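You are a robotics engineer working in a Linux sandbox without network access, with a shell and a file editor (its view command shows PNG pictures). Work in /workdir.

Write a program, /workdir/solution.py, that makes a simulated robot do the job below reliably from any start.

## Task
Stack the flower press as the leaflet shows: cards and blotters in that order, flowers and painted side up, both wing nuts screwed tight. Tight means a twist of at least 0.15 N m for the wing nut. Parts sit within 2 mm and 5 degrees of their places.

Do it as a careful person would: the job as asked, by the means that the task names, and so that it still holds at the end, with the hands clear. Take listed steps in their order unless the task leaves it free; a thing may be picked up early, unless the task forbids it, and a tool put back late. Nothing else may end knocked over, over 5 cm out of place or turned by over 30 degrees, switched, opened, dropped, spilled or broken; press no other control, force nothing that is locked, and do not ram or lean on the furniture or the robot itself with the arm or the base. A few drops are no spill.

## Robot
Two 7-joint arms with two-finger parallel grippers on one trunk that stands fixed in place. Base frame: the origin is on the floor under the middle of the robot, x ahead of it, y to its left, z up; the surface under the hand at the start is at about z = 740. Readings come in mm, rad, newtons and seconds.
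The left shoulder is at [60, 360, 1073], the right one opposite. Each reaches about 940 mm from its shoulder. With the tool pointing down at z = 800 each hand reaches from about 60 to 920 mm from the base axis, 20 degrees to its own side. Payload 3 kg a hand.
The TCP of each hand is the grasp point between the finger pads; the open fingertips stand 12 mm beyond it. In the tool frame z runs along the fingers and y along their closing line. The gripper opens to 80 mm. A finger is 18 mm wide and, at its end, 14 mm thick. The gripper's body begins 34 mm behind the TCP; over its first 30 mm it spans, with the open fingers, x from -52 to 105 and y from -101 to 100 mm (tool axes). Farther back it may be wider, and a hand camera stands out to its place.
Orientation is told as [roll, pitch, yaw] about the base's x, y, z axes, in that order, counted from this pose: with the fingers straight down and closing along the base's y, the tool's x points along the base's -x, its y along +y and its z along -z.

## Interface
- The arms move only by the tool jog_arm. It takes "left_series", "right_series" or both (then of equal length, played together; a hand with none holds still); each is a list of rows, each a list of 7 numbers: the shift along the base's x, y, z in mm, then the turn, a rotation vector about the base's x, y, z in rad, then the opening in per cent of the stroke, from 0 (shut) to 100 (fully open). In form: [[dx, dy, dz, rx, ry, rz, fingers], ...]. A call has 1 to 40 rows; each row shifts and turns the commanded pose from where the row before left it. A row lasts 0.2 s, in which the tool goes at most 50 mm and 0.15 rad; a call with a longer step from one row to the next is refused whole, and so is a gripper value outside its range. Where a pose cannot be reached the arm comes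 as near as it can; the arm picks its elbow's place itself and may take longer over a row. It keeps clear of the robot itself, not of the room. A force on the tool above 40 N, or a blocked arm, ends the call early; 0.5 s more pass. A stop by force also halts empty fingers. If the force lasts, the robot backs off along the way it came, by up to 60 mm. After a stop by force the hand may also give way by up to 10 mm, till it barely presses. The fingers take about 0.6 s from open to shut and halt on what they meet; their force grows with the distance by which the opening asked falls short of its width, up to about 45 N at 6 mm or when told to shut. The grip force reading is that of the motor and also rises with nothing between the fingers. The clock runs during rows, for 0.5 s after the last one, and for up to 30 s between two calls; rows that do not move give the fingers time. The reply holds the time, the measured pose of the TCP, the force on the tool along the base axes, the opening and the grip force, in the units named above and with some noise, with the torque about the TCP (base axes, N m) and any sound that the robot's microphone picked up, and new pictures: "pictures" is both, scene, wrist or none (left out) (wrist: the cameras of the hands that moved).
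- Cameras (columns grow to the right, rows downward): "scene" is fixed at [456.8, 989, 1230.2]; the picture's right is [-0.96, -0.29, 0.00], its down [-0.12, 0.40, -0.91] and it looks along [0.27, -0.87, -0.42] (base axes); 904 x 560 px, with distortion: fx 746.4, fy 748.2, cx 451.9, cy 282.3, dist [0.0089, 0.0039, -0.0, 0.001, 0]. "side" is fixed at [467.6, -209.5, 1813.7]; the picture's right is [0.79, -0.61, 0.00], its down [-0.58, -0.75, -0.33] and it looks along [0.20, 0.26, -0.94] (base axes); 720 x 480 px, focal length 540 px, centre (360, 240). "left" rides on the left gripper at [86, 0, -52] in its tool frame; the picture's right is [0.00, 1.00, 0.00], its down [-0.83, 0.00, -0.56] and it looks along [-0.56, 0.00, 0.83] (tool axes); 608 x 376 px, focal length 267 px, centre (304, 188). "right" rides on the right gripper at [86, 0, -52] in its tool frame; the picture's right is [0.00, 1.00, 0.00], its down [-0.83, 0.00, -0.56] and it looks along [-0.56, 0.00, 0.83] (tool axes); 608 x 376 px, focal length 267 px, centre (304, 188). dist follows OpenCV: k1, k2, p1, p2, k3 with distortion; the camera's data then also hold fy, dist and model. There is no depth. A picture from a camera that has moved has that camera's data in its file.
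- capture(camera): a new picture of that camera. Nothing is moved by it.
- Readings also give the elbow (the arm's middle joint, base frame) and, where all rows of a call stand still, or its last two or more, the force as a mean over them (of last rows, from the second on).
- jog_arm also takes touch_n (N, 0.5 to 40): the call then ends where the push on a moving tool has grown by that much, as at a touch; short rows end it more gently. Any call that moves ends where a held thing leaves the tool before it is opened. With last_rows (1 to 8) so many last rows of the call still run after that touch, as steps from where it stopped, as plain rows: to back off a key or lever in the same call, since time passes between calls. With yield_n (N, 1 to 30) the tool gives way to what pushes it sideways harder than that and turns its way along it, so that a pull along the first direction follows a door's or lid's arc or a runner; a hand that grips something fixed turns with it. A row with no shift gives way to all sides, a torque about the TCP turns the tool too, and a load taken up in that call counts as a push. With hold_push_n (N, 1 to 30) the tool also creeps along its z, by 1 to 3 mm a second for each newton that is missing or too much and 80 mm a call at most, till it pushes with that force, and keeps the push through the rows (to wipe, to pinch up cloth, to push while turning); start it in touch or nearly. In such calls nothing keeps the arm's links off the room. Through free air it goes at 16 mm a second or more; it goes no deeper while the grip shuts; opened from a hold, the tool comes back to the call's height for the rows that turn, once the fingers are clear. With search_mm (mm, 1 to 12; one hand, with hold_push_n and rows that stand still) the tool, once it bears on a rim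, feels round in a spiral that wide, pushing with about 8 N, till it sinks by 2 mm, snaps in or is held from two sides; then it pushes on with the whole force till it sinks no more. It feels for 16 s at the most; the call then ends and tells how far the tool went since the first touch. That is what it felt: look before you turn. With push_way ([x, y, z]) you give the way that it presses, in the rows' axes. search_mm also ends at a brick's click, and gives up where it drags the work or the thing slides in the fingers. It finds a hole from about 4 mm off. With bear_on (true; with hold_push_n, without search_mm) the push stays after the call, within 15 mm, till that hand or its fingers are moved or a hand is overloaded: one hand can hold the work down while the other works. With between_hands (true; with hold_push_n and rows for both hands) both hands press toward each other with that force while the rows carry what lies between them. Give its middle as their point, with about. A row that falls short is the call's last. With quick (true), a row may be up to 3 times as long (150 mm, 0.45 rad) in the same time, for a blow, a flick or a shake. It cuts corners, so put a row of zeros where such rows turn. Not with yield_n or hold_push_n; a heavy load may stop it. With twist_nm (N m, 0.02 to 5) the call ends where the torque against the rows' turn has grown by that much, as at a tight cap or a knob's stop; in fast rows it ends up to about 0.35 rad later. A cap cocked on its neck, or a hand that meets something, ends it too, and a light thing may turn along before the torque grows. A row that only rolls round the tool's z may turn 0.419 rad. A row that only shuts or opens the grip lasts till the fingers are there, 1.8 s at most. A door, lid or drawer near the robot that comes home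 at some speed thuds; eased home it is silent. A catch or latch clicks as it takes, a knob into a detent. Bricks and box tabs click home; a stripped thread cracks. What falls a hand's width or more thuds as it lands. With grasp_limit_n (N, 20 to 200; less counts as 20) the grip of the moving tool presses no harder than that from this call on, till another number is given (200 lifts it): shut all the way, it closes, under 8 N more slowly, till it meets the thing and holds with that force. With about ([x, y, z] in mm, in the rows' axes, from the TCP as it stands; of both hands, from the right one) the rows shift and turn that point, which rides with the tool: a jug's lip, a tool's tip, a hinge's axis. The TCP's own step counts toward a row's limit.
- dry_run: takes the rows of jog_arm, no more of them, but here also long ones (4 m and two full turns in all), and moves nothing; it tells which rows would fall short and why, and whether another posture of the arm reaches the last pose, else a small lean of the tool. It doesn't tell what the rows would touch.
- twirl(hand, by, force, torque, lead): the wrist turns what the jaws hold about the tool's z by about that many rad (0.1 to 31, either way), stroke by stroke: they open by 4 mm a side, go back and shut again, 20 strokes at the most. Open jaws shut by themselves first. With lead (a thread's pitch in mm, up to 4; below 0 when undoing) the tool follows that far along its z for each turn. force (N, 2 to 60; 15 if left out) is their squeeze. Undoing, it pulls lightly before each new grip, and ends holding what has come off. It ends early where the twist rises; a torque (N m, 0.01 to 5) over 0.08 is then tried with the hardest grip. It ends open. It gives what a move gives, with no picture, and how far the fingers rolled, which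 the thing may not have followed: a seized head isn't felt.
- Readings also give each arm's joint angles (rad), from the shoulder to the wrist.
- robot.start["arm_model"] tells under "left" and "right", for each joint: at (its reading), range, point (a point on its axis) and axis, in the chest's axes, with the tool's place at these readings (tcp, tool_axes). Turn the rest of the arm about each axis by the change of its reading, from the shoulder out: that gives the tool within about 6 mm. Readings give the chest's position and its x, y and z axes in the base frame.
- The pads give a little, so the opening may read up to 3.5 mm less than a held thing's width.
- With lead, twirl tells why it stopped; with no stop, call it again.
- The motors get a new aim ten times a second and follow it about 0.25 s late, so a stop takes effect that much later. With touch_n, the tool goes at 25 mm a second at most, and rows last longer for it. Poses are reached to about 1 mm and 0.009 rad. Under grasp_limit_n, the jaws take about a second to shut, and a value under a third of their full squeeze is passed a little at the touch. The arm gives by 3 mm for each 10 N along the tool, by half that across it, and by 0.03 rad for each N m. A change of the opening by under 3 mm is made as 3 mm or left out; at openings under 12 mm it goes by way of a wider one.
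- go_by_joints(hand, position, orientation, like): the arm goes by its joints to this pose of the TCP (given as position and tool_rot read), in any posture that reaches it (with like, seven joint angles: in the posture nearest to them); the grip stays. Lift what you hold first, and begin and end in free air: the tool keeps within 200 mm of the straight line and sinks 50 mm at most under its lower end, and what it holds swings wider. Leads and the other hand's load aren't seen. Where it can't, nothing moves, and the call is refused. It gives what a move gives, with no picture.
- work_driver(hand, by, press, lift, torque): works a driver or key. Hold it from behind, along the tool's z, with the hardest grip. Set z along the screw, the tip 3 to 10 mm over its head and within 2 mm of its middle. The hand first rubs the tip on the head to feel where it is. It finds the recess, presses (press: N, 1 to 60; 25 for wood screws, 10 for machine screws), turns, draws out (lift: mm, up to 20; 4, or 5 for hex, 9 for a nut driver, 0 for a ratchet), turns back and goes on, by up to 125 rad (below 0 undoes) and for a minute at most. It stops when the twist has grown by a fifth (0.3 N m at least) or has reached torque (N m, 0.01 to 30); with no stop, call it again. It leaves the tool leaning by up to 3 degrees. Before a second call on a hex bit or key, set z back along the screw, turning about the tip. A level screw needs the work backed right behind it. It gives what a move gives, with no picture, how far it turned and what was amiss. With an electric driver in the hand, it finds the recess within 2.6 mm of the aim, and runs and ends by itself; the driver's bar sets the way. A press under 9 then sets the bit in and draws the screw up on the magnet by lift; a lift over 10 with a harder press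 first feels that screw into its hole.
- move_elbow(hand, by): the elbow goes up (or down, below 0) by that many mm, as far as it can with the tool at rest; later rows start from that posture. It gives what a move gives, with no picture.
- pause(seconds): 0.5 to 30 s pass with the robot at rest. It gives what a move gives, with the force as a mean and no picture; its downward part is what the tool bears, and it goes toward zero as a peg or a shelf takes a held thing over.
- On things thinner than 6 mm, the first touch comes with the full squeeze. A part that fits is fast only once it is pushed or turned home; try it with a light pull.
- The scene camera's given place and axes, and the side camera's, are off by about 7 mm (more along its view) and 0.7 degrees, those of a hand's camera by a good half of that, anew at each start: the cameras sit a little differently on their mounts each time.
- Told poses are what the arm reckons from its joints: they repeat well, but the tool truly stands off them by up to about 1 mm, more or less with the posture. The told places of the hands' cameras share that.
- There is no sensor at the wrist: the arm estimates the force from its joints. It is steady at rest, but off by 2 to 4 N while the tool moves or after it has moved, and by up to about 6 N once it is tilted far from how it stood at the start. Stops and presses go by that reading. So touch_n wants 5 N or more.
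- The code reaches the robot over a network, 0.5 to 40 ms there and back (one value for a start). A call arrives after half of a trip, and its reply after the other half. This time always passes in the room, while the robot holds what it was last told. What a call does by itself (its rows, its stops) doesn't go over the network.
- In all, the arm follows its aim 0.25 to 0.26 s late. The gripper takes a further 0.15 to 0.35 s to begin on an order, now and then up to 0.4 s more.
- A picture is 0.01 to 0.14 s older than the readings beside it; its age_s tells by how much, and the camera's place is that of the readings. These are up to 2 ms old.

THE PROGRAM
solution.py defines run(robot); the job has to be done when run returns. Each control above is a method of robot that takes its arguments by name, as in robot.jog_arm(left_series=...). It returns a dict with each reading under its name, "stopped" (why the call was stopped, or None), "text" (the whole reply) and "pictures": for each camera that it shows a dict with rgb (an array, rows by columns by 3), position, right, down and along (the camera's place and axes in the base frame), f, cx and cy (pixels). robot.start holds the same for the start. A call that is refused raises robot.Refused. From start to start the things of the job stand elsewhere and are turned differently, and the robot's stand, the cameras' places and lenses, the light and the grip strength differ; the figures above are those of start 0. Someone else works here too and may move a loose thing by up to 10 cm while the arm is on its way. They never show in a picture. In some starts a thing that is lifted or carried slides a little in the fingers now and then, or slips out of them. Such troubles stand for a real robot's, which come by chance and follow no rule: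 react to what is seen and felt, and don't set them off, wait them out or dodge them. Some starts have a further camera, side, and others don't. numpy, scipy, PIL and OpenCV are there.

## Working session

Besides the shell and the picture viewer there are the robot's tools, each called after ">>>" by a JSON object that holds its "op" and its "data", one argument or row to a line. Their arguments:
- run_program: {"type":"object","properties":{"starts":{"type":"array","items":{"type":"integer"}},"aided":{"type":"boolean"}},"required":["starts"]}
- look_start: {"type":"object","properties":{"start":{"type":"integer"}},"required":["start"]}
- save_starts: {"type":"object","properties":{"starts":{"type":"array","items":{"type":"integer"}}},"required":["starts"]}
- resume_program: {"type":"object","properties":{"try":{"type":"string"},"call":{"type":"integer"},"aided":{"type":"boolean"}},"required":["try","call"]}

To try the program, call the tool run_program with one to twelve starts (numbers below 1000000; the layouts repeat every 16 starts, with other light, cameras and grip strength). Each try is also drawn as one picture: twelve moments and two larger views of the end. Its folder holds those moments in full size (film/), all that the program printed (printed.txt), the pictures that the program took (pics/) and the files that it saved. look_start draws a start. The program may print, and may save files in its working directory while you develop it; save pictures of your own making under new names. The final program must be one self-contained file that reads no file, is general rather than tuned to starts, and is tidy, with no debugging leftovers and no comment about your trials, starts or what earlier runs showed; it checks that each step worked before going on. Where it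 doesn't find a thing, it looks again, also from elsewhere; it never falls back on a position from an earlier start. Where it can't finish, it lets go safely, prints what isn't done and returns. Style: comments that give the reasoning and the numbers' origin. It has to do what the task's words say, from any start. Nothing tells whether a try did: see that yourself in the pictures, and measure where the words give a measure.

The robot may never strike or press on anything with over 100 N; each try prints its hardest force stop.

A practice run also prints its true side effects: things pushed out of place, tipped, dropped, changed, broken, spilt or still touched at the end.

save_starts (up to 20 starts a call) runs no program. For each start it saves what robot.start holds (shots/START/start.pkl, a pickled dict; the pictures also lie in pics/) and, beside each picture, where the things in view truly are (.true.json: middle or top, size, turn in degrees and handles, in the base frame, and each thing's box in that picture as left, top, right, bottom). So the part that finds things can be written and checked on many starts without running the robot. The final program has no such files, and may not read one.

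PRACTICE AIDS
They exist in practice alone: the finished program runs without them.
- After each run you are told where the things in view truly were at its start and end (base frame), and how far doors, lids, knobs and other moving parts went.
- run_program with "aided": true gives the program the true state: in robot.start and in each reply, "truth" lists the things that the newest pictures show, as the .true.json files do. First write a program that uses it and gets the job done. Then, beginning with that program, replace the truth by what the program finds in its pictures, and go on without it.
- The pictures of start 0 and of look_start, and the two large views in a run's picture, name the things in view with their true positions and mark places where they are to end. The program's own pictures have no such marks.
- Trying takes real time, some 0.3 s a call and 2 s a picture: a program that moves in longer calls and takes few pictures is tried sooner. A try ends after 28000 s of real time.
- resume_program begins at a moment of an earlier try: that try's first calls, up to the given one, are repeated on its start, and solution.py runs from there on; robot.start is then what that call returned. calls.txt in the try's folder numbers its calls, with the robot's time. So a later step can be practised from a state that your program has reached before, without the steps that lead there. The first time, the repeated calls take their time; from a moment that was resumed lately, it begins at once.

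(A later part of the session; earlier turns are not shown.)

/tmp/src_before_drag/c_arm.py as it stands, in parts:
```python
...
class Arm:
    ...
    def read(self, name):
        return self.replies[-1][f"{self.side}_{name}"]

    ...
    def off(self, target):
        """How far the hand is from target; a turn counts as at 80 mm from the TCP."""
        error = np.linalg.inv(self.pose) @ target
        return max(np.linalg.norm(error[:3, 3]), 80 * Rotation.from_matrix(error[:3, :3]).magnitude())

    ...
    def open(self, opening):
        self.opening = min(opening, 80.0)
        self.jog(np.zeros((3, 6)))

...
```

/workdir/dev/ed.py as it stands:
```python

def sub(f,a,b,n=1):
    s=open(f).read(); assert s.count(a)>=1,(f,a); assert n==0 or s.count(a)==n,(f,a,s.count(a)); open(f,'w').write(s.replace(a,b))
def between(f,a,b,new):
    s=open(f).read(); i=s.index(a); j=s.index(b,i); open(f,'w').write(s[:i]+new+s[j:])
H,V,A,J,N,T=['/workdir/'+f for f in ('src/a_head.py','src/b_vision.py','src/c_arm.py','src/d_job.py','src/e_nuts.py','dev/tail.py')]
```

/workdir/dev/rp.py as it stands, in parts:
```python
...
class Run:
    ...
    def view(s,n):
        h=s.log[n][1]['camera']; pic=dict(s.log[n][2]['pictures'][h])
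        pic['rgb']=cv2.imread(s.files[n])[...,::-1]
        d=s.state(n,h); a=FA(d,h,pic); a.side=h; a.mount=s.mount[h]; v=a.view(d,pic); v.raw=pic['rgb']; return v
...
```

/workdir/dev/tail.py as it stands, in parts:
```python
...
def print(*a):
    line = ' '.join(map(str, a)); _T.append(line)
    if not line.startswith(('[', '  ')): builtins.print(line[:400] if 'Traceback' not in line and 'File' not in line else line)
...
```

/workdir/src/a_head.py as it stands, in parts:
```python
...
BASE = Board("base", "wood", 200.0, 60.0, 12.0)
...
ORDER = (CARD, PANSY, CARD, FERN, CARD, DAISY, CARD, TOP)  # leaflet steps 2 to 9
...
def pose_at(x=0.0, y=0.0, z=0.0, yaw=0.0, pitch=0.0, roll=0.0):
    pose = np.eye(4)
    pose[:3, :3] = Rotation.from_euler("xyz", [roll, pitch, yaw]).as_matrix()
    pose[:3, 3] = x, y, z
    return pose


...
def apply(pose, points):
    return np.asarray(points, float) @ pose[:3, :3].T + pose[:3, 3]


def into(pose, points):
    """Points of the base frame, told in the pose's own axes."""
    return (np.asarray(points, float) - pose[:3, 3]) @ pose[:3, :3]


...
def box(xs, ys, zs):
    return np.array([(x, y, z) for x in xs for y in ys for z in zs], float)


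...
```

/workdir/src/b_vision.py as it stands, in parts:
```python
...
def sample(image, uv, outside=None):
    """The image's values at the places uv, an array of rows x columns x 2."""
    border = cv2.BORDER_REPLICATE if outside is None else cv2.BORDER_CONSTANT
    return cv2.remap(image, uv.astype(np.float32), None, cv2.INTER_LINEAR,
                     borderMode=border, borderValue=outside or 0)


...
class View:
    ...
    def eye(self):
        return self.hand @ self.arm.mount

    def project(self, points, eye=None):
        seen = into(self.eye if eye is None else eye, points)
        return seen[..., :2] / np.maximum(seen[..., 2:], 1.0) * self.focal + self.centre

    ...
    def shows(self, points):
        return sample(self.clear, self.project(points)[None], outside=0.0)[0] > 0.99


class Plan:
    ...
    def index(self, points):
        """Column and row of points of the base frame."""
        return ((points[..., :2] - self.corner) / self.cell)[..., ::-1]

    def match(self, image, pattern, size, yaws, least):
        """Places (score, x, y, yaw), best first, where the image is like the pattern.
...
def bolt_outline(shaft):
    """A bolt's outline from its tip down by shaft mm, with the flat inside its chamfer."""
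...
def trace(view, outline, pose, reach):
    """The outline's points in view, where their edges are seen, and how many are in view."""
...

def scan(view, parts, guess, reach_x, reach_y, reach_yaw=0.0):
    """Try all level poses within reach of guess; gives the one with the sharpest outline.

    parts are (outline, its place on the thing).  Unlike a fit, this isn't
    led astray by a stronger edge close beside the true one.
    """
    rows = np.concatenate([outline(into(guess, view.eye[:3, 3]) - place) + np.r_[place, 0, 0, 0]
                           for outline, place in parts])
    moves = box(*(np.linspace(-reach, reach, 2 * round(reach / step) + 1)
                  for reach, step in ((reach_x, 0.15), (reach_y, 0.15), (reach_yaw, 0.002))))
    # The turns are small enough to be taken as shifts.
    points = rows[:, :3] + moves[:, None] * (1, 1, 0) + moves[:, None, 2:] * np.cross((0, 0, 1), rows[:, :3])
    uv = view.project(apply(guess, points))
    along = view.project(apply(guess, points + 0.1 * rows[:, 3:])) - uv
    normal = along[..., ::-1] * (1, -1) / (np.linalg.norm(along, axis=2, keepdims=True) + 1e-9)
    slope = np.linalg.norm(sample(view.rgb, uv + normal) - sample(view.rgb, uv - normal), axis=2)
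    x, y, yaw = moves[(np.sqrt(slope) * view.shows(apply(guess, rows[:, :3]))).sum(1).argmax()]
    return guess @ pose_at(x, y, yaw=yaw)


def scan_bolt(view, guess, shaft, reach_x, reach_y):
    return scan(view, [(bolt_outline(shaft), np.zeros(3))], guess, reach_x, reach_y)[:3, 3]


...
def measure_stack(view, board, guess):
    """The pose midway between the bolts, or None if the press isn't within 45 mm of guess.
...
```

View /tmp/m.png

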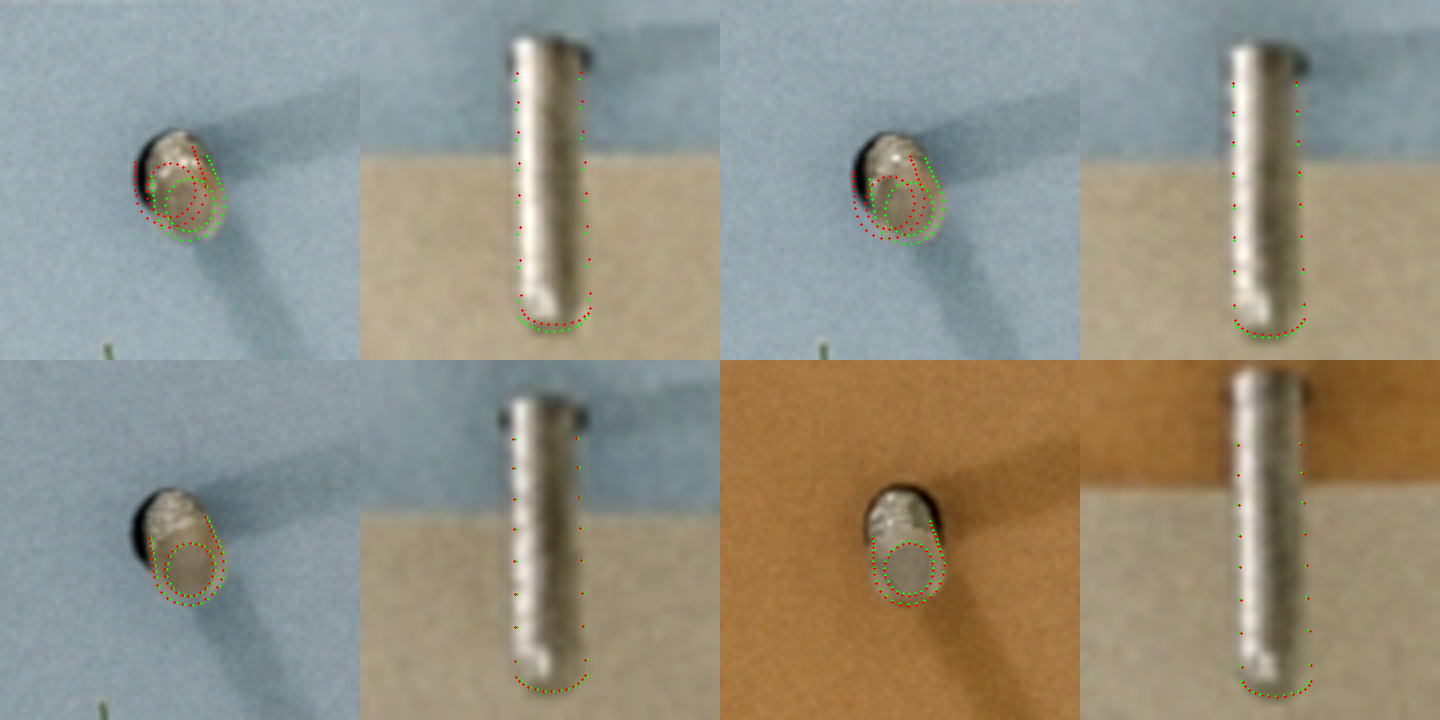

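```bash
cd /workdir && cat dev/t_stack.py; cat dev/off.py | head -30; ls runs | tr '\n' ' '
```

```text
from rp import *
import off
NB={'press base':BASE,'press card':CARD,'pansy blotter':PANSY,'fern blotter':FERN,'daisy blotter':DAISY,'top board':TOP}
rng=np.random.default_rng(0)
for run in sys.argv[1:]:
    R=Run(run); print(run)
    for n in R.shots():
        v=R.view(n); T=R.truth(n); b=[t for t in T if t['name']=='press base']
        if not b or abs(v.hand[2,3]-835)>3 or v.opening<60: continue
        b=b[0]; P=facing(pose_at(*b['centre'][:2],797,np.radians(b['yaw'])),yaw_of(v.hand))
        e=into(P,v.eye[:3,3])
        if abs(e[0]+97)>9 or abs(e[1])>9 or abs(wrap(yaw_of(P)-yaw_of(v.hand)))>.1: continue
        on=[t for t in T if t['name'] in NB and t is not b and np.hypot(*np.subtract(t['centre'][:2],b['centre'][:2]))<4]
        top=max(on,key=lambda t:t['centre'][2]) if on else b; B=NB[top['name']]
        z=752 if B is BASE else min([756,758.8,762.8,765.6,769.6,772.4,776.4,786.4,760],key=lambda z:abs(z-top['centre'][2]-B.thick/2)+(.5*(z==760)))
        g=at_height(P,z)@pose_at(*rng.uniform(-5,5,2),0,rng.uniform(-.05,.05)); t0=time.time()
        r=measure_stack(v,B,g); d=off.DBG; dt=time.time()-t0
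        s='%3d %-5s %-5s z%.0f q%.2f tip%.1f %d off%s '%(n,v.arm.side,B.name[:5],z,d[0],d[1],d[2],(d[3][:2]+(82,0)).round(1))+('NONE' if r is None else 'err%s %.1f'%(into(P,r[:3,3])[:2].round(1),np.degrees(wrap(yaw_of(r)-yaw_of(P)))))
        neg=[]
        for B2,dz in ((B,4),(B,-4),(CARD,4) if B is BASE else (BASE,752-z)):
            r2=measure_stack(v,B2,shifted(g,z=dz)); neg.append('%.2f%s'%(off.DBG[0],'' if r2 is None else '!'))
        print(s,'| neg',*neg)
# offline helpers: the vision part with a stand-in for the arm
import pickle,json,glob,sys,time
exec(open('/workdir/src/a_head.py').read()+open('/workdir/src/b_vision.py').read())
np.set_printoptions(precision=2,suppress=True,linewidth=170)
def hand_pose(d,h): 
    r,p,y=d[h+'_tool_rot']; return pose_at(*d[h+'_position'],y,p,r)
def told(pic):
    e=np.eye(4); e[:3,:3]=Rotation.from_matrix(np.array([pic['right'],pic['down'],pic['along']]).T).as_matrix(); e[:3,3]=pic['position']; return e
class FA:
    def __init__(s,d,h,pic): s.h=h; s.set(d); s.mount=np.linalg.inv(s.pose)@told(pic)
    def set(s,d): s.pose=hand_pose(d,s.h); s.width=d[s.h+'_grip_width']
    def view(s,d,pic): s.set(d); return View(s,pic)
def truth(r):
    T=r['truth']; return T['things'] if isinstance(T,dict) else T
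def ps(p): return '(%.1f,%.1f,%.1f y%.1f t%.1f)'%(*p[:3,3],np.degrees(yaw_of(p)),np.degrees(tilt_of(p)))
def draw(view,outline,pose,im=None,col=(0,255,255)):
    im=view.rgb.astype('u1').copy() if im is None else im
    rows=outline(into(pose,view.eye[:3,3]))
    for u,v in view.project(apply(pose,rows[:,:3])):
        if 0<=u<607 and 0<=v<375: im[int(round(v)),int(round(u))]=col
    return im
003_start0 004_start1 005_start1 006_start1 007_start1 008_start0 008_start1 008_start6 008_start8 009_start1 010_start1 011_start1 012_start1 013_start1 014_start0 014_start4 015_start0 015_start12 015_start3 015_start4 015_start5 015_start7 016_start4 017_start19 017_start21 017_start23 017_start4 018_start19 019_start19 020_start12 020_start14 020_start15 020_start8 021_start10 021_start11 021_start12 021_start15 022_start10 023_start10 024_start16 024_start17 024_start18 024_start22 024_start25 024_start29 025_start29 026_start29 027_start16 027_start18 027_start25 028_start25 029_start25 030_start25 031_start25 032_start25 033_start25 034_start25 035_start18 035_start19 035_start20 035_start21 036_start18 037_start18 038_start19 039_start21 040_start100 040_start101 040_start102 040_start103 040_start96 040_start97 040_start98 040_start99 
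```

```bash
cd /workdir && cat > dev/t_stack2.py <<'EOF'
# consistency of measure_stack over the looks of one run: python3 t_stack2.py [patch.py]
from rp import *
import off
NB={b.name:b for b in (BASE,*ORDER)}
def dataset():
    if os.path.exists('/tmp/stackset.pkl'): return pickle.load(open('/tmp/stackset.pkl','rb'))
    D=[]
    for d in sorted(glob.glob('/workdir/runs/0*')):
        name=os.path.basename(d)
        if int(name[:3]) not in (17,20,21,24,27,35,40) and int(name[:3])<41 or not os.path.exists(d+'/trace.txt'): continue
        R=Run(name)
        for l in open(d+'/trace.txt'):
            m=re.match(r'\[(\d+) t\d+\] measure_stack (\w+) ([a-z ]+) \((\S+),(\S+),(\S+) y(\S+) ',l)
            if m and int(m[1]) in R.files: D.append((name,int(m[1]),m[2],m[3],*map(float,m.groups()[3:])))
    pickle.dump(D,open('/tmp/stackset.pkl','wb')); return D
def work(job):
    name,rows=job; R=Run(name); out=[]
    for _,n,side,b,x,y,z,yaw in rows:
        v=R.view(n); p=off.measure_stack(v,NB[b],pose_at(x,y,z,np.radians(yaw)))
        out.append((name,n,side,b,p))
    return out
if __name__=='__main__':
    if len(sys.argv)>1: exec(open(sys.argv[1]).read(),vars(off))
    D=dataset(); names=sorted({d[0] for d in D})
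    from multiprocessing import Pool
    cv2.setNumThreads(1)
    res=Pool(2).map(work,[(nm,[d for d in D if d[0]==nm]) for nm in names],1)
    E=[];none=0
    for rs in res:
        for name,n,side,b,p in rs:
            if p is None: none+=1; print('none',name,n,b); continue
            if b=='top board': continue
            ends=lambda q: apply(q,[(-82,0,0),(82,0,0)])[:,:2]
            same=[ends(q) for _,_,s,b2,q in rs if s==side and q is not None and b2!='top board' and np.abs(ends(q)-ends(p)).max()<2.6]
            if len(same)<4: continue
            e=(ends(p)-np.median(same,0))@p[:2,:2]; E.append((np.linalg.norm(e,axis=1).max(),name,n,side,b,e.round(1).tolist()))
    e=np.array([x[0] for x in E]); print(len(e),'none',none,'pct50/90/99',np.percentile(e,[50,90,99]).round(2),'>0.6:',(e>.6).sum(),'>0.9:',(e>.9).sum())
    for x in sorted(E,reverse=True)[:8]: print('%.2f'%x[0],*x[1:])
EOF
time python3 dev/t_stack2.py
```

```text
none 020_start12 190 card
none 035_start19 104 card
521 none 2 pct50/90/99 [0.38 0.9  1.6 ] >0.6: 131 >0.9: 54
2.46 040_start100 216 left card [[-2.4, 0.6], [-2.4, 0.6]]
1.72 017_start23 187 right daisy blotter [[-1.6, -0.1], [-1.7, 0.2]]
1.71 027_start25 106 right card [[-1.3, 0.1], [-1.2, 1.2]]
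1.67 017_start23 214 right card [[-1.4, -0.0], [-1.5, 0.8]]
1.65 021_start10 157 left fern blotter [[-1.5, -0.1], [-1.5, 0.6]]
1.61 040_start96 206 left daisy blotter [[-0.4, -1.6], [-0.3, 0.1]]
1.57 020_start14 194 right card [[1.5, -0.0], [1.5, -0.3]]
1.56 021_start12 227 left card [[-1.5, 0.2], [-1.5, 0.1]]
real	1m20.269s
user	2m25.314s
sys	0m11.738s
```

```bash
cd /workdir && cat > dev/t_stack3.py <<'EOF'
from rp import *
import off
from t_stack2 import dataset, NB
def scan2(view,guess,shaft,rx,ry):
    rows=bolt_outline(shaft)(into(guess,view.eye[:3,3]))
    moves=box(np.linspace(-rx,rx,2*round(rx/.15)+1),np.linspace(-ry,ry,2*round(ry/.15)+1),(0,))
    pts=rows[:,:3]+moves[:,None]
    uv=view.project(apply(guess,pts)); al=view.project(apply(guess,pts+.1*rows[:,3:]))-uv
    nr=al[...,::-1]*(1,-1)/(np.linalg.norm(al,axis=2,keepdims=True)+1e-9)
    a,b=sample(view.rgb,uv+nr),sample(view.rgb,uv-nr); ok=view.shows(apply(guess,rows[:,:3]))
    s=np.linalg.norm(a-b,axis=2)
    ta,tb=sample(view.tone,uv+nr),sample(view.tone,uv-nr); ch=np.linalg.norm((ta-tb)[...,:2],axis=2)
    S={'A':np.sqrt(s),'B':np.sqrt(np.minimum(s,25)),'B2':np.sqrt(np.minimum(s,12)),'C':np.sqrt(np.minimum(s,25))+np.sqrt(100*ch),'D':np.sqrt(s)*np.interp(np.minimum(ta[...,2],tb[...,2])-np.median(ta[...,2]),(-0.6,-0.25),(0,1))}
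    return {k:moves[(v*ok).sum(1).argmax()][:2] for k,v in S.items()}
def work(job):
    name,rows=job; R=Run(name); out=[]; keep={}
    def sb(view,guess,shaft,rx,ry):
        if rx>0: keep['r']=(guess,shaft,scan2(view,guess,shaft,rx,ry))
        return scan_bolt(view,guess,shaft,rx,ry)
    off.scan_bolt=sb
    for _,n,side,b,x,y,z,yaw in rows:
        v=R.view(n); p=off.measure_stack(v,NB[b],pose_at(x,y,z,np.radians(yaw)))
        if p is not None: out.append((name,n,side,b,*keep['r']))
    return out
if __name__=='__main__':
    D=dataset(); names=sorted({d[0] for d in D})
    from multiprocessing import Pool
    cv2.setNumThreads(1)
    res=sum(Pool(2).map(work,[(nm,[d for d in D if d[0]==nm]) for nm in names],1),[])
    pickle.dump(res,open('/tmp/res3.pkl','wb'))
    for r in res:
        M=r[-1]; med=np.median(list(M.values()),0)
        if max(np.linalg.norm(m-med) for m in M.values())>0.5: print(*r[:4],{k:v.round(1).tolist() for k,v in M.items()})
EOF
cd dev && time python3 t_stack3.py | cut -c1-170
```

```text
017_start19 140 right fern blotter {'A': [-0.4, 0.4], 'B': [-0.4, 0.4], 'B2': [-0.4, 0.6], 'C': [0.0, 0.1], 'D': [0.1, 0.6]}
017_start19 162 left card {'A': [-0.9, -0.3], 'B': [0.4, -0.3], 'B2': [0.3, -0.3], 'C': [0.4, -0.1], 'D': [0.3, -0.3]}
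017_start19 165 right card {'A': [0.3, -0.4], 'B': [0.1, -0.4], 'B2': [-0.3, -0.4], 'C': [0.3, -0.4], 'D': [0.3, -0.4]}
017_start19 206 left card {'A': [-0.3, -0.1], 'B': [0.9, -0.1], 'B2': [0.8, 0.0], 'C': [0.9, -0.1], 'D': [1.0, -0.3]}
017_start19 209 right card {'A': [-0.6, -0.4], 'B': [0.6, -0.4], 'B2': [0.6, -0.4], 'C': [0.6, -0.3], 'D': [0.4, -0.4]}
017_start19 228 right top board {'A': [-0.1, 0.1], 'B': [0.9, 0.1], 'B2': [0.9, 0.1], 'C': [1.0, 0.3], 'D': [0.3, 0.1]}
017_start19 231 left top board {'A': [-1.2, 0.3], 'B': [-0.4, 0.1], 'B2': [-0.4, 0.1], 'C': [-0.4, 0.1], 'D': [-0.1, 0.1]}
017_start19 364 left top board {'A': [-0.1, 0.3], 'B': [0.9, 0.6], 'B2': [0.9, 0.6], 'C': [0.9, 0.6], 'D': [1.0, 0.8]}
017_start21 425 left top board {'A': [0.4, 0.6], 'B': [0.3, 0.8], 'B2': [0.3, 0.8], 'C': [-0.1, 1.2], 'D': [0.8, 0.1]}
017_start23 46 left base {'A': [-0.9, 0.3], 'B': [-0.8, 0.1], 'B2': [-0.6, 0.3], 'C': [-0.1, 0.3], 'D': [0.0, 0.1]}
017_start23 77 left card {'A': [-1.2, 0.9], 'B': [-0.9, 0.9], 'B2': [0.0, 1.0], 'C': [0.0, 1.0], 'D': [-0.1, 0.9]}
017_start23 103 left pansy blotter {'A': [0.1, -0.1], 'B': [0.1, -0.4], 'B2': [-0.6, 0.0], 'C': [0.0, -0.3], 'D': [0.1, -0.1]}
017_start23 122 left card {'A': [-0.8, -1.0], 'B': [0.3, -0.9], 'B2': [0.3, -1.0], 'C': [0.4, -0.9], 'D': [0.3, -1.0]}
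017_start23 125 right card {'A': [-0.9, -0.9], 'B': [0.3, -1.0], 'B2': [0.1, -0.8], 'C': [0.3, -1.0], 'D': [0.1, -1.0]}
017_start23 147 left fern blotter {'A': [-0.9, -0.8], 'B': [-0.6, -0.8], 'B2': [-0.6, -0.8], 'C': [-0.8, -0.6], 'D': [0.1, -0.9]}
017_start23 163 left card {'A': [0.6, -0.1], 'B': [0.6, -0.3], 'B2': [0.1, -0.4], 'C': [0.8, -0.1], 'D': [0.6, -0.1]}
017_start23 187 right daisy blotter {'A': [-1.2, -0.3], 'B': [1.2, -0.1], 'B2': [1.2, -0.1], 'C': [1.2, -0.1], 'D': [1.2, -0.1]}
017_start23 211 left card {'A': [-0.1, -0.6], 'B': [0.3, -0.6], 'B2': [1.0, -0.3], 'C': [1.0, -0.3], 'D': [0.3, -0.6]}
017_start23 214 right card {'A': [-0.1, -0.1], 'B': [1.2, 0.0], 'B2': [1.2, 0.0], 'C': [1.2, -0.1], 'D': [1.2, -0.1]}
017_start23 235 right top board {'A': [-1.2, 0.6], 'B': [-0.4, 0.6], 'B2': [0.0, 0.4], 'C': [-0.3, 0.3], 'D': [-0.4, 0.6]}
017_start23 238 left top board {'A': [-0.1, 0.4], 'B': [0.3, 0.4], 'B2': [0.4, 0.4], 'C': [0.9, 0.4], 'D': [0.1, 0.6]}
017_start23 384 left top board {'A': [-1.0, -0.6], 'B': [0.0, -0.6], 'B2': [0.0, -0.6], 'C': [0.1, -0.6], 'D': [-1.0, -0.9]}
017_start4 444 left top board {'A': [-0.4, 1.2], 'B': [-1.2, 1.0], 'B2': [-1.2, 0.6], 'C': [-0.8, 0.6], 'D': [0.1, -0.1]}
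020_start12 35 left base {'A': [0.0, -0.1], 'B': [0.0, -0.1], 'B2': [-0.8, -0.3], 'C': [-0.3, -0.1], 'D': [0.0, -0.1]}
020_start14 56 left card {'A': [-0.1, 0.3], 'B': [1.0, 0.1], 'B2': [0.9, 0.1], 'C': [0.9, 0.0], 'D': [-0.3, 0.3]}
020_start14 101 left card {'A': [-0.4, -0.1], 'B': [0.9, -0.4], 'B2': [1.0, -0.6], 'C': [0.8, -0.4], 'D': [0.9, -0.4]}
020_start14 126 left fern blotter {'A': [-0.4, -0.8], 'B': [0.8, -0.8], 'B2': [0.9, -0.8], 'C': [-0.3, -0.4], 'D': [-0.6, -0.9]}
020_start14 145 left card {'A': [-0.3, -0.8], 'B': [0.9, -1.0], 'B2': [0.9, -0.8], 'C': [0.9, -1.0], 'D': [0.9, -1.0]}
020_start14 171 left daisy blotter {'A': [-0.6, -0.3], 'B': [0.3, -0.6], 'B2': [0.4, -0.6], 'C': [0.4, -0.6], 'D': [-0.8, -0.8]}
020_start14 191 left card {'A': [-0.3, -0.6], 'B': [0.8, -1.0], 'B2': [0.8, -1.2], 'C': [0.8, -1.0], 'D': [-0.1, -0.9]}
020_start14 216 left top board {'A': [-0.9, -0.6], 'B': [0.3, -0.9], 'B2': [-0.1, -0.8], 'C': [0.3, -0.8], 'D': [-0.8, -0.8]}
020_start14 399 left top board {'A': [-0.9, -0.3], 'B': [0.3, -0.8], 'B2': [0.3, -0.9], 'C': [0.3, -0.8], 'D': [-0.9, -0.6]}
020_start15 193 left card {'A': [-0.6, -0.8], 'B': [-0.8, -0.9], 'B2': [-0.9, -1.2], 'C': [-0.6, -0.8], 'D': [-0.6, -0.8]}
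020_start15 240 right card {'A': [-0.4, -0.8], 'B': [0.4, -1.0], 'B2': [0.4, -0.9], 'C': [0.4, -1.0], 'D': [0.4, -1.2]}
020_start15 260 right top board {'A': [-0.4, 1.0], 'B': [1.2, -0.1], 'B2': [0.8, -0.4], 'C': [-0.8, 0.8], 'D': [1.2, -0.4]}
020_start15 262 right top board {'A': [-0.4, 0.1], 'B': [0.9, -0.3], 'B2': [1.0, -0.3], 'C': [1.0, -0.3], 'D': [0.9, -0.6]}
020_start15 424 right top board {'A': [-0.6, 0.0], 'B': [-0.8, -0.4], 'B2': [-1.2, -0.6], 'C': [-1.2, -0.6], 'D': [0.6, 0.1]}
020_start15 443 right top board {'A': [0.0, -0.1], 'B': [-0.9, -0.3], 'B2': [-1.2, -0.6], 'C': [-0.9, -0.8], 'D': [1.0, -0.4]}
020_start15 462 right top board {'A': [0.0, -0.3], 'B': [-0.6, -0.1], 'B2': [-1.0, -0.8], 'C': [-0.6, -0.1], 'D': [-0.1, 0.3]}
020_start15 481 right top board {'A': [0.0, -0.3], 'B': [-0.8, -0.4], 'B2': [-0.9, -0.4], 'C': [-0.6, -0.9], 'D': [1.0, 0.0]}
020_start15 500 right top board {'A': [-0.8, 0.3], 'B': [-0.9, -0.1], 'B2': [-1.2, -0.3], 'C': [-1.2, -0.3], 'D': [0.4, 0.4]}
020_start15 519 right top board {'A': [-0.4, -0.1], 'B': [-0.9, -0.4], 'B2': [-0.9, -0.4], 'C': [-0.9, -0.9], 'D': [0.6, 0.0]}
020_start15 538 right top board {'A': [0.0, -0.3], 'B': [-0.8, -0.4], 'B2': [-1.0, -0.8], 'C': [-0.8, -0.9], 'D': [0.8, 0.0]}
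020_start8 148 left card {'A': [0.1, -0.8], 'B': [0.1, -0.8], 'B2': [-0.3, -0.6], 'C': [0.1, 0.1], 'D': [0.1, -0.8]}
020_start8 193 left card {'A': [0.1, 0.0], 'B': [0.1, 0.0], 'B2': [0.0, -0.1], 'C': [0.1, 0.9], 'D': [0.1, 0.0]}
020_start8 375 right top board {'A': [0.0, 0.1], 'B': [1.2, -0.4], 'B2': [1.2, -0.4], 'C': [-0.3, 0.8], 'D': [0.1, -0.8]}
021_start10 154 right fern blotter {'A': [-0.1, 0.6], 'B': [-0.3, 0.4], 'B2': [-0.4, 0.4], 'C': [-0.3, 0.4], 'D': [0.0, 0.9]}
021_start10 157 left fern blotter {'A': [-1.2, -0.6], 'B': [0.0, -0.1], 'B2': [0.1, 0.0], 'C': [0.0, -0.1], 'D': [0.3, -0.4]}
021_start10 223 left card {'A': [-1.2, -0.9], 'B': [-0.1, -0.6], 'B2': [-0.1, -0.4], 'C': [-0.1, -0.6], 'D': [-0.3, -0.8]}
021_start10 458 left top board {'A': [-1.2, 0.4], 'B': [-1.2, -0.4], 'B2': [-1.2, -0.4], 'C': [-1.2, -0.4], 'D': [-0.3, -0.9]}
021_start11 41 left base {'A': [0.0, 0.0], 'B': [0.1, -0.1], 'B2': [-0.6, 0.1], 'C': [0.1, -0.1], 'D': [0.0, 0.0]}
021_start11 83 right pansy blotter {'A': [-0.9, 0.9], 'B': [0.0, 1.0], 'B2': [0.0, 1.0], 'C': [0.1, 0.9], 'D': [0.1, 1.0]}
021_start11 86 left pansy blotter {'A': [0.1, 1.0], 'B': [0.1, 1.0], 'B2': [-0.4, 1.2], 'C': [0.1, 1.0], 'D': [0.1, 1.2]}
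021_start11 109 right card {'A': [-1.2, 0.9], 'B': [0.0, 0.9], 'B2': [-0.1, 0.9], 'C': [0.1, 0.8], 'D': [-0.3, 1.2]}
021_start11 173 right daisy blotter {'A': [-0.1, 0.6], 'B': [0.0, 0.6], 'B2': [0.0, 0.0], 'C': [0.0, 0.6], 'D': [-0.1, 0.8]}
021_start11 195 left card {'A': [-0.9, 0.9], 'B': [0.1, 0.8], 'B2': [0.1, 0.8], 'C': [0.0, 0.6], 'D': [0.0, 0.8]}
021_start11 198 right card {'A': [-0.8, 0.4], 'B': [0.3, 0.6], 'B2': [0.3, 0.8], 'C': [0.3, 0.6], 'D': [0.3, 0.8]}
021_start11 220 right top board {'A': [-1.2, -0.8], 'B': [1.2, 0.4], 'B2': [1.2, 0.4], 'C': [1.2, 0.4], 'D': [1.0, 0.4]}
021_start11 222 right top board {'A': [-1.2, 0.4], 'B': [-0.3, 0.6], 'B2': [-0.1, 0.6], 'C': [-0.3, 0.6], 'D': [-0.4, 0.6]}
021_start11 417 right top board {'A': [-0.8, -0.1], 'B': [0.4, -0.1], 'B2': [0.4, 0.0], 'C': [0.4, -0.1], 'D': [0.1, 0.0]}
021_start12 182 right card {'A': [-1.2, 0.9], 'B': [0.0, 0.9], 'B2': [-0.1, 1.0], 'C': [0.0, 0.6], 'D': [0.0, 0.9]}
021_start12 227 left card {'A': [-0.6, -0.1], 'B': [0.8, -0.3], 'B2': [0.8, -0.3], 'C': [0.6, 0.0], 'D': [0.8, -0.1]}
021_start12 229 left card {'A': [-0.4, 0.1], 'B': [0.9, 0.0], 'B2': [0.8, 0.0], 'C': [0.8, 0.0], 'D': [0.9, 0.0]}
021_start12 270 left top board {'A': [-1.2, 0.4], 'B': [-0.4, 0.3], 'B2': [-0.4, 0.3], 'C': [-0.4, 0.3], 'D': [0.0, 0.3]}
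021_start12 272 left top board {'A': [-1.0, 0.4], 'B': [0.1, 0.3], 'B2': [0.0, 0.0], 'C': [0.1, 0.3], 'D': [0.4, 0.3]}
021_start12 419 left top board {'A': [-1.2, -1.2], 'B': [-0.4, -0.9], 'B2': [-0.4, -1.2], 'C': [-0.4, -0.8], 'D': [-0.1, -1.0]}
021_start15 454 right top board {'A': [-1.2, -0.4], 'B': [-1.0, 0.0], 'B2': [-1.0, -0.3], 'C': [-1.2, 0.4], 'D': [-0.6, -1.2]}
024_start16 129 left fern blotter {'A': [-1.0, 0.6], 'B': [0.3, 0.1], 'B2': [0.1, -0.1], 'C': [0.3, 0.1], 'D': [0.3, -0.1]}
024_start16 378 left top board {'A': [-1.2, 0.0], 'B': [-1.2, 0.1], 'B2': [-1.2, -0.3], 'C': [-1.0, 0.0], 'D': [-0.9, -0.8]}
024_start17 61 right card {'A': [-0.6, -0.6], 'B': [-0.6, -0.6], 'B2': [-0.4, 0.0], 'C': [-0.4, -0.6], 'D': [-0.6, -0.6]}
024_start17 124 right fern blotter {'A': [0.0, 0.1], 'B': [-0.4, 0.6], 'B2': [-0.4, 0.6], 'C': [-0.1, -0.1], 'D': [0.0, 0.1]}
024_start17 187 left card {'A': [-1.0, 0.3], 'B': [0.4, 0.6], 'B2': [0.4, 0.6], 'C': [0.4, 0.6], 'D': [0.3, 0.6]}
024_start18 187 left daisy blotter {'A': [-0.4, 0.3], 'B': [0.4, 0.6], 'B2': [0.4, 0.8], 'C': [0.4, 0.6], 'D': [0.6, 0.6]}
024_start18 233 left top board {'A': [-0.9, 0.8], 'B': [0.0, 0.9], 'B2': [0.1, 0.8], 'C': [0.1, 0.9], 'D': [-0.6, 1.0]}
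024_start18 373 left top board {'A': [0.0, 0.1], 'B': [-0.8, -1.0], 'B2': [-1.2, -1.0], 'C': [-0.6, -0.1], 'D': [1.2, 1.0]}
024_start22 178 right daisy blotter {'A': [0.0, -0.1], 'B': [0.1, -0.1], 'B2': [0.0, 0.4], 'C': [0.0, 0.0], 'D': [0.1, -0.1]}
024_start22 236 left top board {'A': [-1.2, 1.2], 'B': [0.8, 0.6], 'B2': [1.0, 0.6], 'C': [1.2, 0.8], 'D': [1.0, 0.4]}
024_start22 374 left top board {'A': [-0.3, 1.0], 'B': [-0.8, 0.3], 'B2': [-1.2, 0.4], 'C': [-0.8, 1.0], 'D': [-0.8, 1.0]}
024_start25 125 right card {'A': [-0.9, -0.8], 'B': [-0.8, -0.8], 'B2': [-0.6, -0.8], 'C': [0.0, -0.9], 'D': [0.0, -0.8]}
024_start25 146 right fern blotter {'A': [-0.4, -0.8], 'B': [-0.6, -0.8], 'B2': [-0.6, -0.8], 'C': [-0.8, -0.6], 'D': [0.1, -0.8]}
024_start25 190 right daisy blotter {'A': [0.3, 0.1], 'B': [0.3, 0.1], 'B2': [-0.4, 0.0], 'C': [0.4, 0.3], 'D': [0.3, 0.1]}
024_start25 193 left daisy blotter {'A': [-0.9, 0.1], 'B': [0.3, 0.1], 'B2': [0.3, 0.0], 'C': [0.3, 0.1], 'D': [0.4, 0.1]}
024_start25 215 right card {'A': [0.6, 1.0], 'B': [0.8, 1.0], 'B2': [0.6, 1.0], 'C': [0.9, 0.1], 'D': [0.8, 1.0]}
024_start25 234 right top board {'A': [-1.2, 0.0], 'B': [-0.4, 0.0], 'B2': [-0.4, 0.0], 'C': [-0.3, -0.8], 'D': [-0.6, 0.0]}
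024_start25 237 left top board {'A': [-1.0, 0.0], 'B': [0.1, -0.1], 'B2': [0.1, 0.0], 'C': [0.1, -0.1], 'D': [0.3, 0.0]}
024_start25 389 left top board {'A': [-1.2, 1.0], 'B': [-0.3, 0.3], 'B2': [-0.3, 0.1], 'C': [-0.3, 0.3], 'D': [0.0, 0.1]}
024_start29 238 left top board {'A': [-1.0, 0.3], 'B': [0.4, 0.4], 'B2': [0.9, 0.3], 'C': [0.4, 0.4], 'D': [0.6, 0.3]}
024_start29 372 left top board {'A': [0.0, 0.1], 'B': [-0.1, -0.1], 'B2': [-0.8, -0.3], 'C': [-0.3, -0.1], 'D': [-1.2, 0.1]}
024_start29 390 left top board {'A': [-1.0, -0.6], 'B': [-1.0, -0.1], 'B2': [-1.2, -0.6], 'C': [-1.2, -0.1], 'D': [0.3, 0.8]}
027_start16 80 left base {'A': [-1.2, -0.1], 'B': [0.0, -0.1], 'B2': [-0.9, -0.6], 'C': [0.0, -0.3], 'D': [0.0, 0.0]}
027_start16 82 left base {'A': [-0.9, -0.8], 'B': [0.0, -0.3], 'B2': [0.1, -0.6], 'C': [-0.1, -0.6], 'D': [-0.3, -0.4]}
027_start25 106 right card {'A': [-0.8, -0.9], 'B': [0.1, -0.9], 'B2': [-0.4, -0.9], 'C': [0.3, -1.0], 'D': [0.1, -0.9]}
027_start25 203 right card {'A': [0.1, 0.3], 'B': [0.1, 0.3], 'B2': [0.1, 0.1], 'C': [0.3, -0.4], 'D': [0.1, 0.4]}
027_start25 281 left fern blotter {'A': [0.6, 0.0], 'B': [0.3, 0.0], 'B2': [0.4, 0.1], 'C': [-0.6, 0.1], 'D': [0.6, 0.0]}
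027_start25 303 right card {'A': [0.8, 0.9], 'B': [0.8, 0.8], 'B2': [0.9, 0.8], 'C': [0.9, 0.0], 'D': [0.8, 1.0]}
027_start25 329 right card {'A': [0.6, 0.8], 'B': [0.8, 0.8], 'B2': [0.6, 1.0], 'C': [0.9, 0.0], 'D': [0.8, 0.9]}
027_start25 370 right card {'A': [-0.1, 0.8], 'B': [-0.1, 0.8], 'B2': [-0.4, 0.9], 'C': [-0.1, 0.0], 'D': [-0.1, 0.9]}
027_start25 397 right card {'A': [0.0, 0.9], 'B': [0.0, 0.9], 'B2': [-0.1, 0.8], 'C': [0.1, 0.0], 'D': [0.0, 1.0]}
027_start25 418 right top board {'A': [-1.0, -0.8], 'B': [-0.1, -1.0], 'B2': [0.0, -1.2], 'C': [-0.9, 0.3], 'D': [-0.3, -1.0]}
027_start25 421 left top board {'A': [-0.9, -0.4], 'B': [0.3, -0.6], 'B2': [0.3, -0.6], 'C': [0.3, -0.6], 'D': [0.4, -0.8]}
027_start25 441 left top board {'A': [-1.2, -0.4], 'B': [-0.6, -0.8], 'B2': [-0.6, -0.8], 'C': [-0.6, -0.8], 'D': [-0.3, -0.9]}
027_start25 454 left top board {'A': [-1.2, -0.4], 'B': [-0.1, -0.8], 'B2': [-0.1, -0.6], 'C': [-0.1, -0.6], 'D': [-0.3, -0.8]}
027_start25 512 left top board {'A': [-1.2, -0.6], 'B': [-0.6, -0.8], 'B2': [-0.6, -0.8], 'C': [-0.6, -0.8], 'D': [-0.4, -1.0]}
027_start25 534 left top board {'A': [-1.2, -0.4], 'B': [-0.3, -0.9], 'B2': [-0.3, -0.9], 'C': [-0.1, -0.8], 'D': [-0.1, -0.9]}
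027_start25 555 left top board {'A': [-1.2, -1.0], 'B': [0.9, -1.2], 'B2': [0.9, -1.2], 'C': [1.0, -1.0], 'D': [1.0, -1.2]}
027_start25 574 left top board {'A': [-0.1, -1.2], 'B': [0.8, -1.0], 'B2': [0.9, -1.0], 'C': [0.9, -1.0], 'D': [1.0, -1.0]}
027_start25 590 left top board {'A': [-0.3, -0.9], 'B': [0.8, -1.0], 'B2': [0.8, -1.2], 'C': [0.8, -1.2], 'D': [1.2, -1.0]}
027_start25 609 left top board {'A': [-0.1, -0.9], 'B': [1.0, -1.0], 'B2': [1.0, -1.2], 'C': [1.0, -1.2], 'D': [1.0, -1.0]}
027_start25 628 left top board {'A': [-0.6, -1.0], 'B': [0.6, -1.0], 'B2': [0.6, -1.0], 'C': [0.6, -1.2], 'D': [0.9, -1.2]}
035_start20 476 left top board {'A': [-1.2, 0.9], 'B': [1.2, 0.6], 'B2': [1.2, 0.6], 'C': [1.2, 0.6], 'D': [1.0, 0.0]}
035_start20 538 left top board {'A': [-1.2, -0.6], 'B': [0.8, -0.6], 'B2': [0.6, -1.0], 'C': [0.8, -0.6], 'D': [0.6, -1.2]}
035_start20 567 left top board {'A': [0.0, -1.2], 'B': [0.6, -0.9], 'B2': [0.6, -1.0], 'C': [0.6, -0.9], 'D': [0.0, -1.2]}
035_start20 682 left top board {'A': [-0.4, -1.2], 'B': [0.3, -1.0], 'B2': [0.4, -1.0], 'C': [0.3, -1.0], 'D': [-0.4, -1.2]}
040_start100 216 left card {'A': [-1.2, 0.4], 'B': [1.0, -0.1], 'B2': [1.0, -0.1], 'C': [1.0, 0.1], 'D': [1.0, -0.1]}
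040_start100 445 left top board {'A': [-0.6, -0.4], 'B': [-1.2, -0.3], 'B2': [-1.2, -0.3], 'C': [-1.2, 0.4], 'D': [-0.9, -0.9]}
040_start101 369 left top board {'A': [-1.0, 0.3], 'B': [-1.2, -0.4], 'B2': [-1.2, 0.1], 'C': [-1.2, -0.6], 'D': [0.0, -1.2]}
040_start101 371 left top board {'A': [-0.9, -0.8], 'B': [-1.2, -0.3], 'B2': [-1.2, 0.0], 'C': [-1.2, -0.3], 'D': [0.1, -0.6]}
040_start102 363 left top board {'A': [0.0, 0.1], 'B': [-0.9, -0.3], 'B2': [-1.0, -0.3], 'C': [-0.4, -0.8], 'D': [-0.3, 0.6]}
040_start102 365 left top board {'A': [-1.2, 0.4], 'B': [-1.2, -0.4], 'B2': [-1.2, -0.4], 'C': [-1.2, 0.3], 'D': [-0.8, -0.9]}
040_start102 374 left top board {'A': [0.1, 0.3], 'B': [-0.1, 0.0], 'B2': [-0.1, 0.0], 'C': [0.0, 0.1], 'D': [-1.0, -0.3]}
040_start103 37 left base {'A': [-1.0, 0.3], 'B': [-0.9, 0.3], 'B2': [-0.9, 0.1], 'C': [-0.9, 0.3], 'D': [-0.3, 0.1]}
040_start103 48 left base {'A': [-0.9, 0.1], 'B': [0.0, 0.1], 'B2': [0.1, 0.1], 'C': [-0.8, 0.1], 'D': [0.1, 0.1]}
040_start103 52 left base {'A': [0.0, 0.1], 'B': [0.0, 0.0], 'B2': [-0.6, 0.0], 'C': [-0.8, 0.3], 'D': [0.0, 0.1]}
040_start103 71 left card {'A': [-0.3, 0.3], 'B': [0.8, 0.0], 'B2': [0.1, 0.1], 'C': [0.8, 0.0], 'D': [-0.3, 0.3]}
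040_start103 97 left pansy blotter {'A': [-1.2, 1.2], 'B': [-0.4, 0.6], 'B2': [-1.0, 1.0], 'C': [-0.4, 0.6], 'D': [-0.4, 1.2]}
040_start103 141 left fern blotter {'A': [-0.8, 0.0], 'B': [-1.0, -0.4], 'B2': [0.1, 0.0], 'C': [-0.4, -0.1], 'D': [-1.0, -0.3]}
040_start103 160 left card {'A': [-0.6, 0.8], 'B': [0.6, 0.4], 'B2': [0.9, 0.6], 'C': [0.6, 0.4], 'D': [-0.4, 0.8]}
040_start103 163 right card {'A': [-0.4, 0.4], 'B': [0.8, 0.6], 'B2': [0.9, 0.3], 'C': [0.8, 0.4], 'D': [0.9, 0.6]}
040_start103 185 left daisy blotter {'A': [-0.3, 0.1], 'B': [0.9, -0.1], 'B2': [0.3, 0.0], 'C': [0.9, -0.1], 'D': [-0.1, 0.0]}
040_start103 204 left card {'A': [-0.3, 0.4], 'B': [1.0, 0.1], 'B2': [0.4, 0.3], 'C': [0.9, 0.0], 'D': [0.1, 0.4]}
040_start103 228 right top board {'A': [-1.0, -0.9], 'B': [0.0, -1.0], 'B2': [0.0, -1.2], 'C': [0.0, -1.0], 'D': [0.3, -1.0]}
040_start103 231 left top board {'A': [-0.9, -0.3], 'B': [0.3, -0.8], 'B2': [0.3, -0.6], 'C': [-0.4, 0.0], 'D': [-0.6, -0.8]}
040_start103 372 left top board {'A': [-1.0, -1.0], 'B': [0.0, -1.0], 'B2': [0.0, -0.9], 'C': [0.0, -0.9], 'D': [0.1, -1.0]}
040_start96 170 left daisy blotter {'A': [-1.2, -0.8], 'B': [-0.8, 0.8], 'B2': [-0.4, 0.4], 'C': [-0.8, 0.8], 'D': [-0.8, 0.9]}
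040_start96 206 left daisy blotter {'A': [-1.2, -0.9], 'B': [-0.6, 0.9], 'B2': [-0.6, 0.9], 'C': [-0.6, 0.9], 'D': [-0.6, 1.0]}
040_start96 275 left top board {'A': [-1.2, -1.0], 'B': [0.8, 0.6], 'B2': [0.8, 0.8], 'C': [0.6, 0.4], 'D': [0.9, 0.3]}
040_start96 415 left top board {'A': [-0.3, 0.4], 'B': [-0.3, 0.4], 'B2': [-0.9, 0.6], 'C': [-0.4, 1.2], 'D': [1.0, 0.1]}
040_start96 417 left top board {'A': [-0.1, 0.1], 'B': [-0.4, 0.6], 'B2': [-0.6, 0.3], 'C': [-0.4, 1.0], 'D': [1.2, 0.1]}
040_start97 230 left top board {'A': [-1.2, 0.1], 'B': [0.8, 0.8], 'B2': [0.8, 0.8], 'C': [0.8, 0.6], 'D': [1.0, 0.6]}
040_start98 39 left base {'A': [0.0, 0.1], 'B': [-0.1, 0.1], 'B2': [-0.3, -0.3], 'C': [0.0, 0.3], 'D': [0.0, 0.1]}
040_start98 208 left card {'A': [-0.6, -0.1], 'B': [0.3, 0.0], 'B2': [0.4, 0.0], 'C': [0.3, 0.0], 'D': [0.3, 0.1]}
040_start98 235 left top board {'A': [-1.0, -0.9], 'B': [-0.1, -0.6], 'B2': [-0.1, -0.6], 'C': [-0.1, -0.4], 'D': [0.0, -0.6]}
040_start98 378 left top board {'A': [-1.0, -1.0], 'B': [-0.1, -0.6], 'B2': [0.1, -1.0], 'C': [-0.1, -0.6], 'D': [0.0, -0.8]}
040_start99 233 left top board {'A': [-1.2, -0.9], 'B': [-0.6, -0.9], 'B2': [-0.6, -0.8], 'C': [-0.6, -0.8], 'D': [-0.4, -0.9]}
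040_start99 389 left top board {'A': [-0.9, -1.2], 'B': [0.3, -0.9], 'B2': [0.3, -0.9], 'C': [0.1, -1.0], 'D': [0.3, -1.0]}
real	1m11.700s
user	2m10.817s
sys	0m11.024s
```

```bash
cd /workdir/dev && python3 - <<'EOF'
s=open('t_stack3.py').read()
i=s.index("    S={'A'"); j=s.index("    return {k:moves")
s=s[:i]+"""    dk=np.minimum(ta[...,2],tb[...,2])-np.median(ta[...,2]); w=np.interp(dk,(-0.6,-0.25),(0,1)); w2=np.interp(dk,(-0.9,-0.4),(0.3,1))
    B=np.sqrt(np.minimum(s,25))
    S={'A':np.sqrt(s),'B':B,'B18':np.sqrt(np.minimum(s,18)),'B35':np.sqrt(np.minimum(s,35)),'sat':s/(s+12),'sat6':s/(s+6),'log':np.log(s+4),'C':B+np.sqrt(100*ch),'D':np.sqrt(s)*w,'E':B*w,'F':B*w2,'G':(B+np.sqrt(50*ch))*w2,'H':s/(s+12)*w2}
"""+s[j:]
s=s[:s.index("    for r in res:\n        M=")]+"""    res=[r for r in res if r[3]!='top board']
    P=[{k:apply(r[4],(*m,0))[:2] for k,m in r[-1].items()} for r in res]; med=[np.median(list(p.values()),0) for p in P]
    far=lambda r:r[4][:2,0]
    for k in P[0]:
        E=[]
        for r,p,m in zip(res,P,med):
            same=[m2 for r2,m2 in zip(res,med) if r2[0]==r[0] and r2[2]==r[2] and r2 is not r and np.linalg.norm(m2-m)<2]
            if len(same)>=3: E.append(np.linalg.norm(p[k]-np.median(same,0)))
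        E=np.array(E); print('%-5s'%k,len(E),np.percentile(E,[50,90,99]).round(2),'>0.6',(E>.6).sum(),'>0.9',(E>.9).sum(),'>1.2',(E>1.2).sum())
"""
open('t_stack3.py','w').write(s)
EOF
python3 t_stack3.py
```

```text
A     520 [0.25 0.74 1.64] >0.6 70 >0.9 39 >1.2 21
B     520 [0.27 0.58 0.97] >0.6 47 >0.9 8 >1.2 1
B18   520 [0.3  0.58 0.96] >0.6 44 >0.9 8 >1.2 1
B35   520 [0.27 0.55 0.95] >0.6 39 >0.9 7 >1.2 1
sat   520 [0.24 0.52 1.  ] >0.6 35 >0.9 9 >1.2 2
sat6  520 [0.25 0.52 1.  ] >0.6 35 >0.9 9 >1.2 1
log   520 [0.24 0.55 1.23] >0.6 42 >0.9 12 >1.2 6
C     520 [0.28 0.59 1.01] >0.6 51 >0.9 14 >1.2 2
D     520 [0.25 0.54 1.08] >0.6 41 >0.9 11 >1.2 4
E     520 [0.3  0.62 0.95] >0.6 57 >0.9 7 >1.2 1
F     520 [0.28 0.6  0.96] >0.6 50 >0.9 7 >1.2 1
G     520 [0.27 0.55 0.92] >0.6 37 >0.9 6 >1.2 1
H     520 [0.25 0.54 0.95] >0.6 39 >0.9 6 >1.2 1
```

```bash
cd /workdir && python3 - <<'EOF'
exec(open('/workdir/dev/ed.py').read())
sub(V, '''    x, y, yaw = moves[(np.sqrt(slope) * view.shows(apply(guess, rows[:, :3]))).sum(1).argmax()]
''', '''    # Strong edges count little more than plain ones, or a hole's black gap would outweigh the bolt in it.
    x, y, yaw = moves[(slope / (slope + 9) * view.shows(apply(guess, rows[:, :3]))).sum(1).argmax()]
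''')
EOF
python3 dev/t_stack2.py
```

```text
none 020_start12 190 card
none 020_start12 205 card
none 024_start16 61 card
518 none 3 pct50/90/99 [0.35 0.79 1.46] >0.6: 112 >0.9: 37
1.62 021_start10 53 left base [[0.8, 0.0], [0.9, 1.4]]
1.60 021_start10 49 left base [[0.7, 0.2], [0.9, 1.4]]
1.55 020_start14 194 right card [[1.5, -0.1], [1.5, -0.4]]
1.52 027_start25 132 right card [[0.0, 0.1], [0.1, 1.5]]
1.49 020_start8 148 left card [[0.1, 0.0], [0.2, 1.5]]
1.48 040_start103 204 left card [[-1.0, 0.2], [-1.1, 1.0]]
1.40 027_start25 106 right card [[-0.3, -0.0], [-0.2, 1.4]]
1.37 017_start23 211 left card [[-0.7, 0.3], [-0.7, 1.2]]
```

```bash
cd /workdir && cat > /tmp/p1.py <<'EOF'
import inspect as _i
_src=open('/workdir/src/b_vision.py').read()
_a=_src.index('def scan(view'); _b=_src.index('def scan_bolt')
_f=_src[_a:_b]
exec(_f.replace('def scan(','def scan_sat('))
exec(_f.replace('slope / (slope + 9)','np.sqrt(slope)'))
def scan_bolt(view, guess, shaft, reach_x, reach_y):
    return (scan_sat if MODE==1 or reach_x>0 else scan)(view, [(bolt_outline(shaft), np.zeros(3))], guess, reach_x, reach_y)[:3, 3]
EOF
for m in 1 2; do (echo "MODE=$m"; cat /tmp/p1.py) > /tmp/p.py; python3 dev/t_stack2.py /tmp/p.py; done
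```

```text
none 020_start12 190 card
none 035_start19 104 card
521 none 2 pct50/90/99 [0.35 0.74 1.37] >0.6: 106 >0.9: 31
1.89 020_start14 191 left card [[-1.9, 0.3], [-1.9, 0.0]]
1.57 020_start14 194 right card [[1.5, -0.0], [1.5, -0.3]]
1.53 027_start25 132 right card [[0.0, 0.1], [0.1, 1.5]]
1.48 017_start23 211 left card [[-0.7, 0.4], [-0.7, 1.3]]
1.38 040_start103 204 left card [[-1.0, 0.2], [-1.1, 0.9]]
1.37 021_start11 34 right base [[-0.0, -0.2], [-0.0, -1.4]]
1.35 021_start10 53 left base [[0.8, 0.1], [1.0, 0.9]]
1.34 021_start10 49 left base [[0.8, 0.2], [1.0, 0.9]]
none 020_start12 190 card
none 035_start19 104 card
521 none 2 pct50/90/99 [0.36 0.72 1.38] >0.6: 103 >0.9: 28
1.89 020_start14 191 left card [[-1.9, 0.3], [-1.9, -0.0]]
1.65 027_start25 151 right pansy blotter [[-0.9, -0.1], [-0.9, 1.4]]
1.61 027_start25 132 right card [[0.0, 0.1], [0.0, 1.6]]
1.57 020_start14 194 right card [[1.5, -0.0], [1.5, -0.3]]
1.42 017_start23 211 left card [[-0.7, 0.4], [-0.7, 1.3]]
1.38 040_start103 204 left card [[-1.0, 0.2], [-1.1, 0.9]]
1.35 021_start10 53 left base [[0.8, 0.1], [1.0, 0.9]]
1.34 021_start10 49 left base [[0.8, 0.2], [1.0, 0.9]]
```

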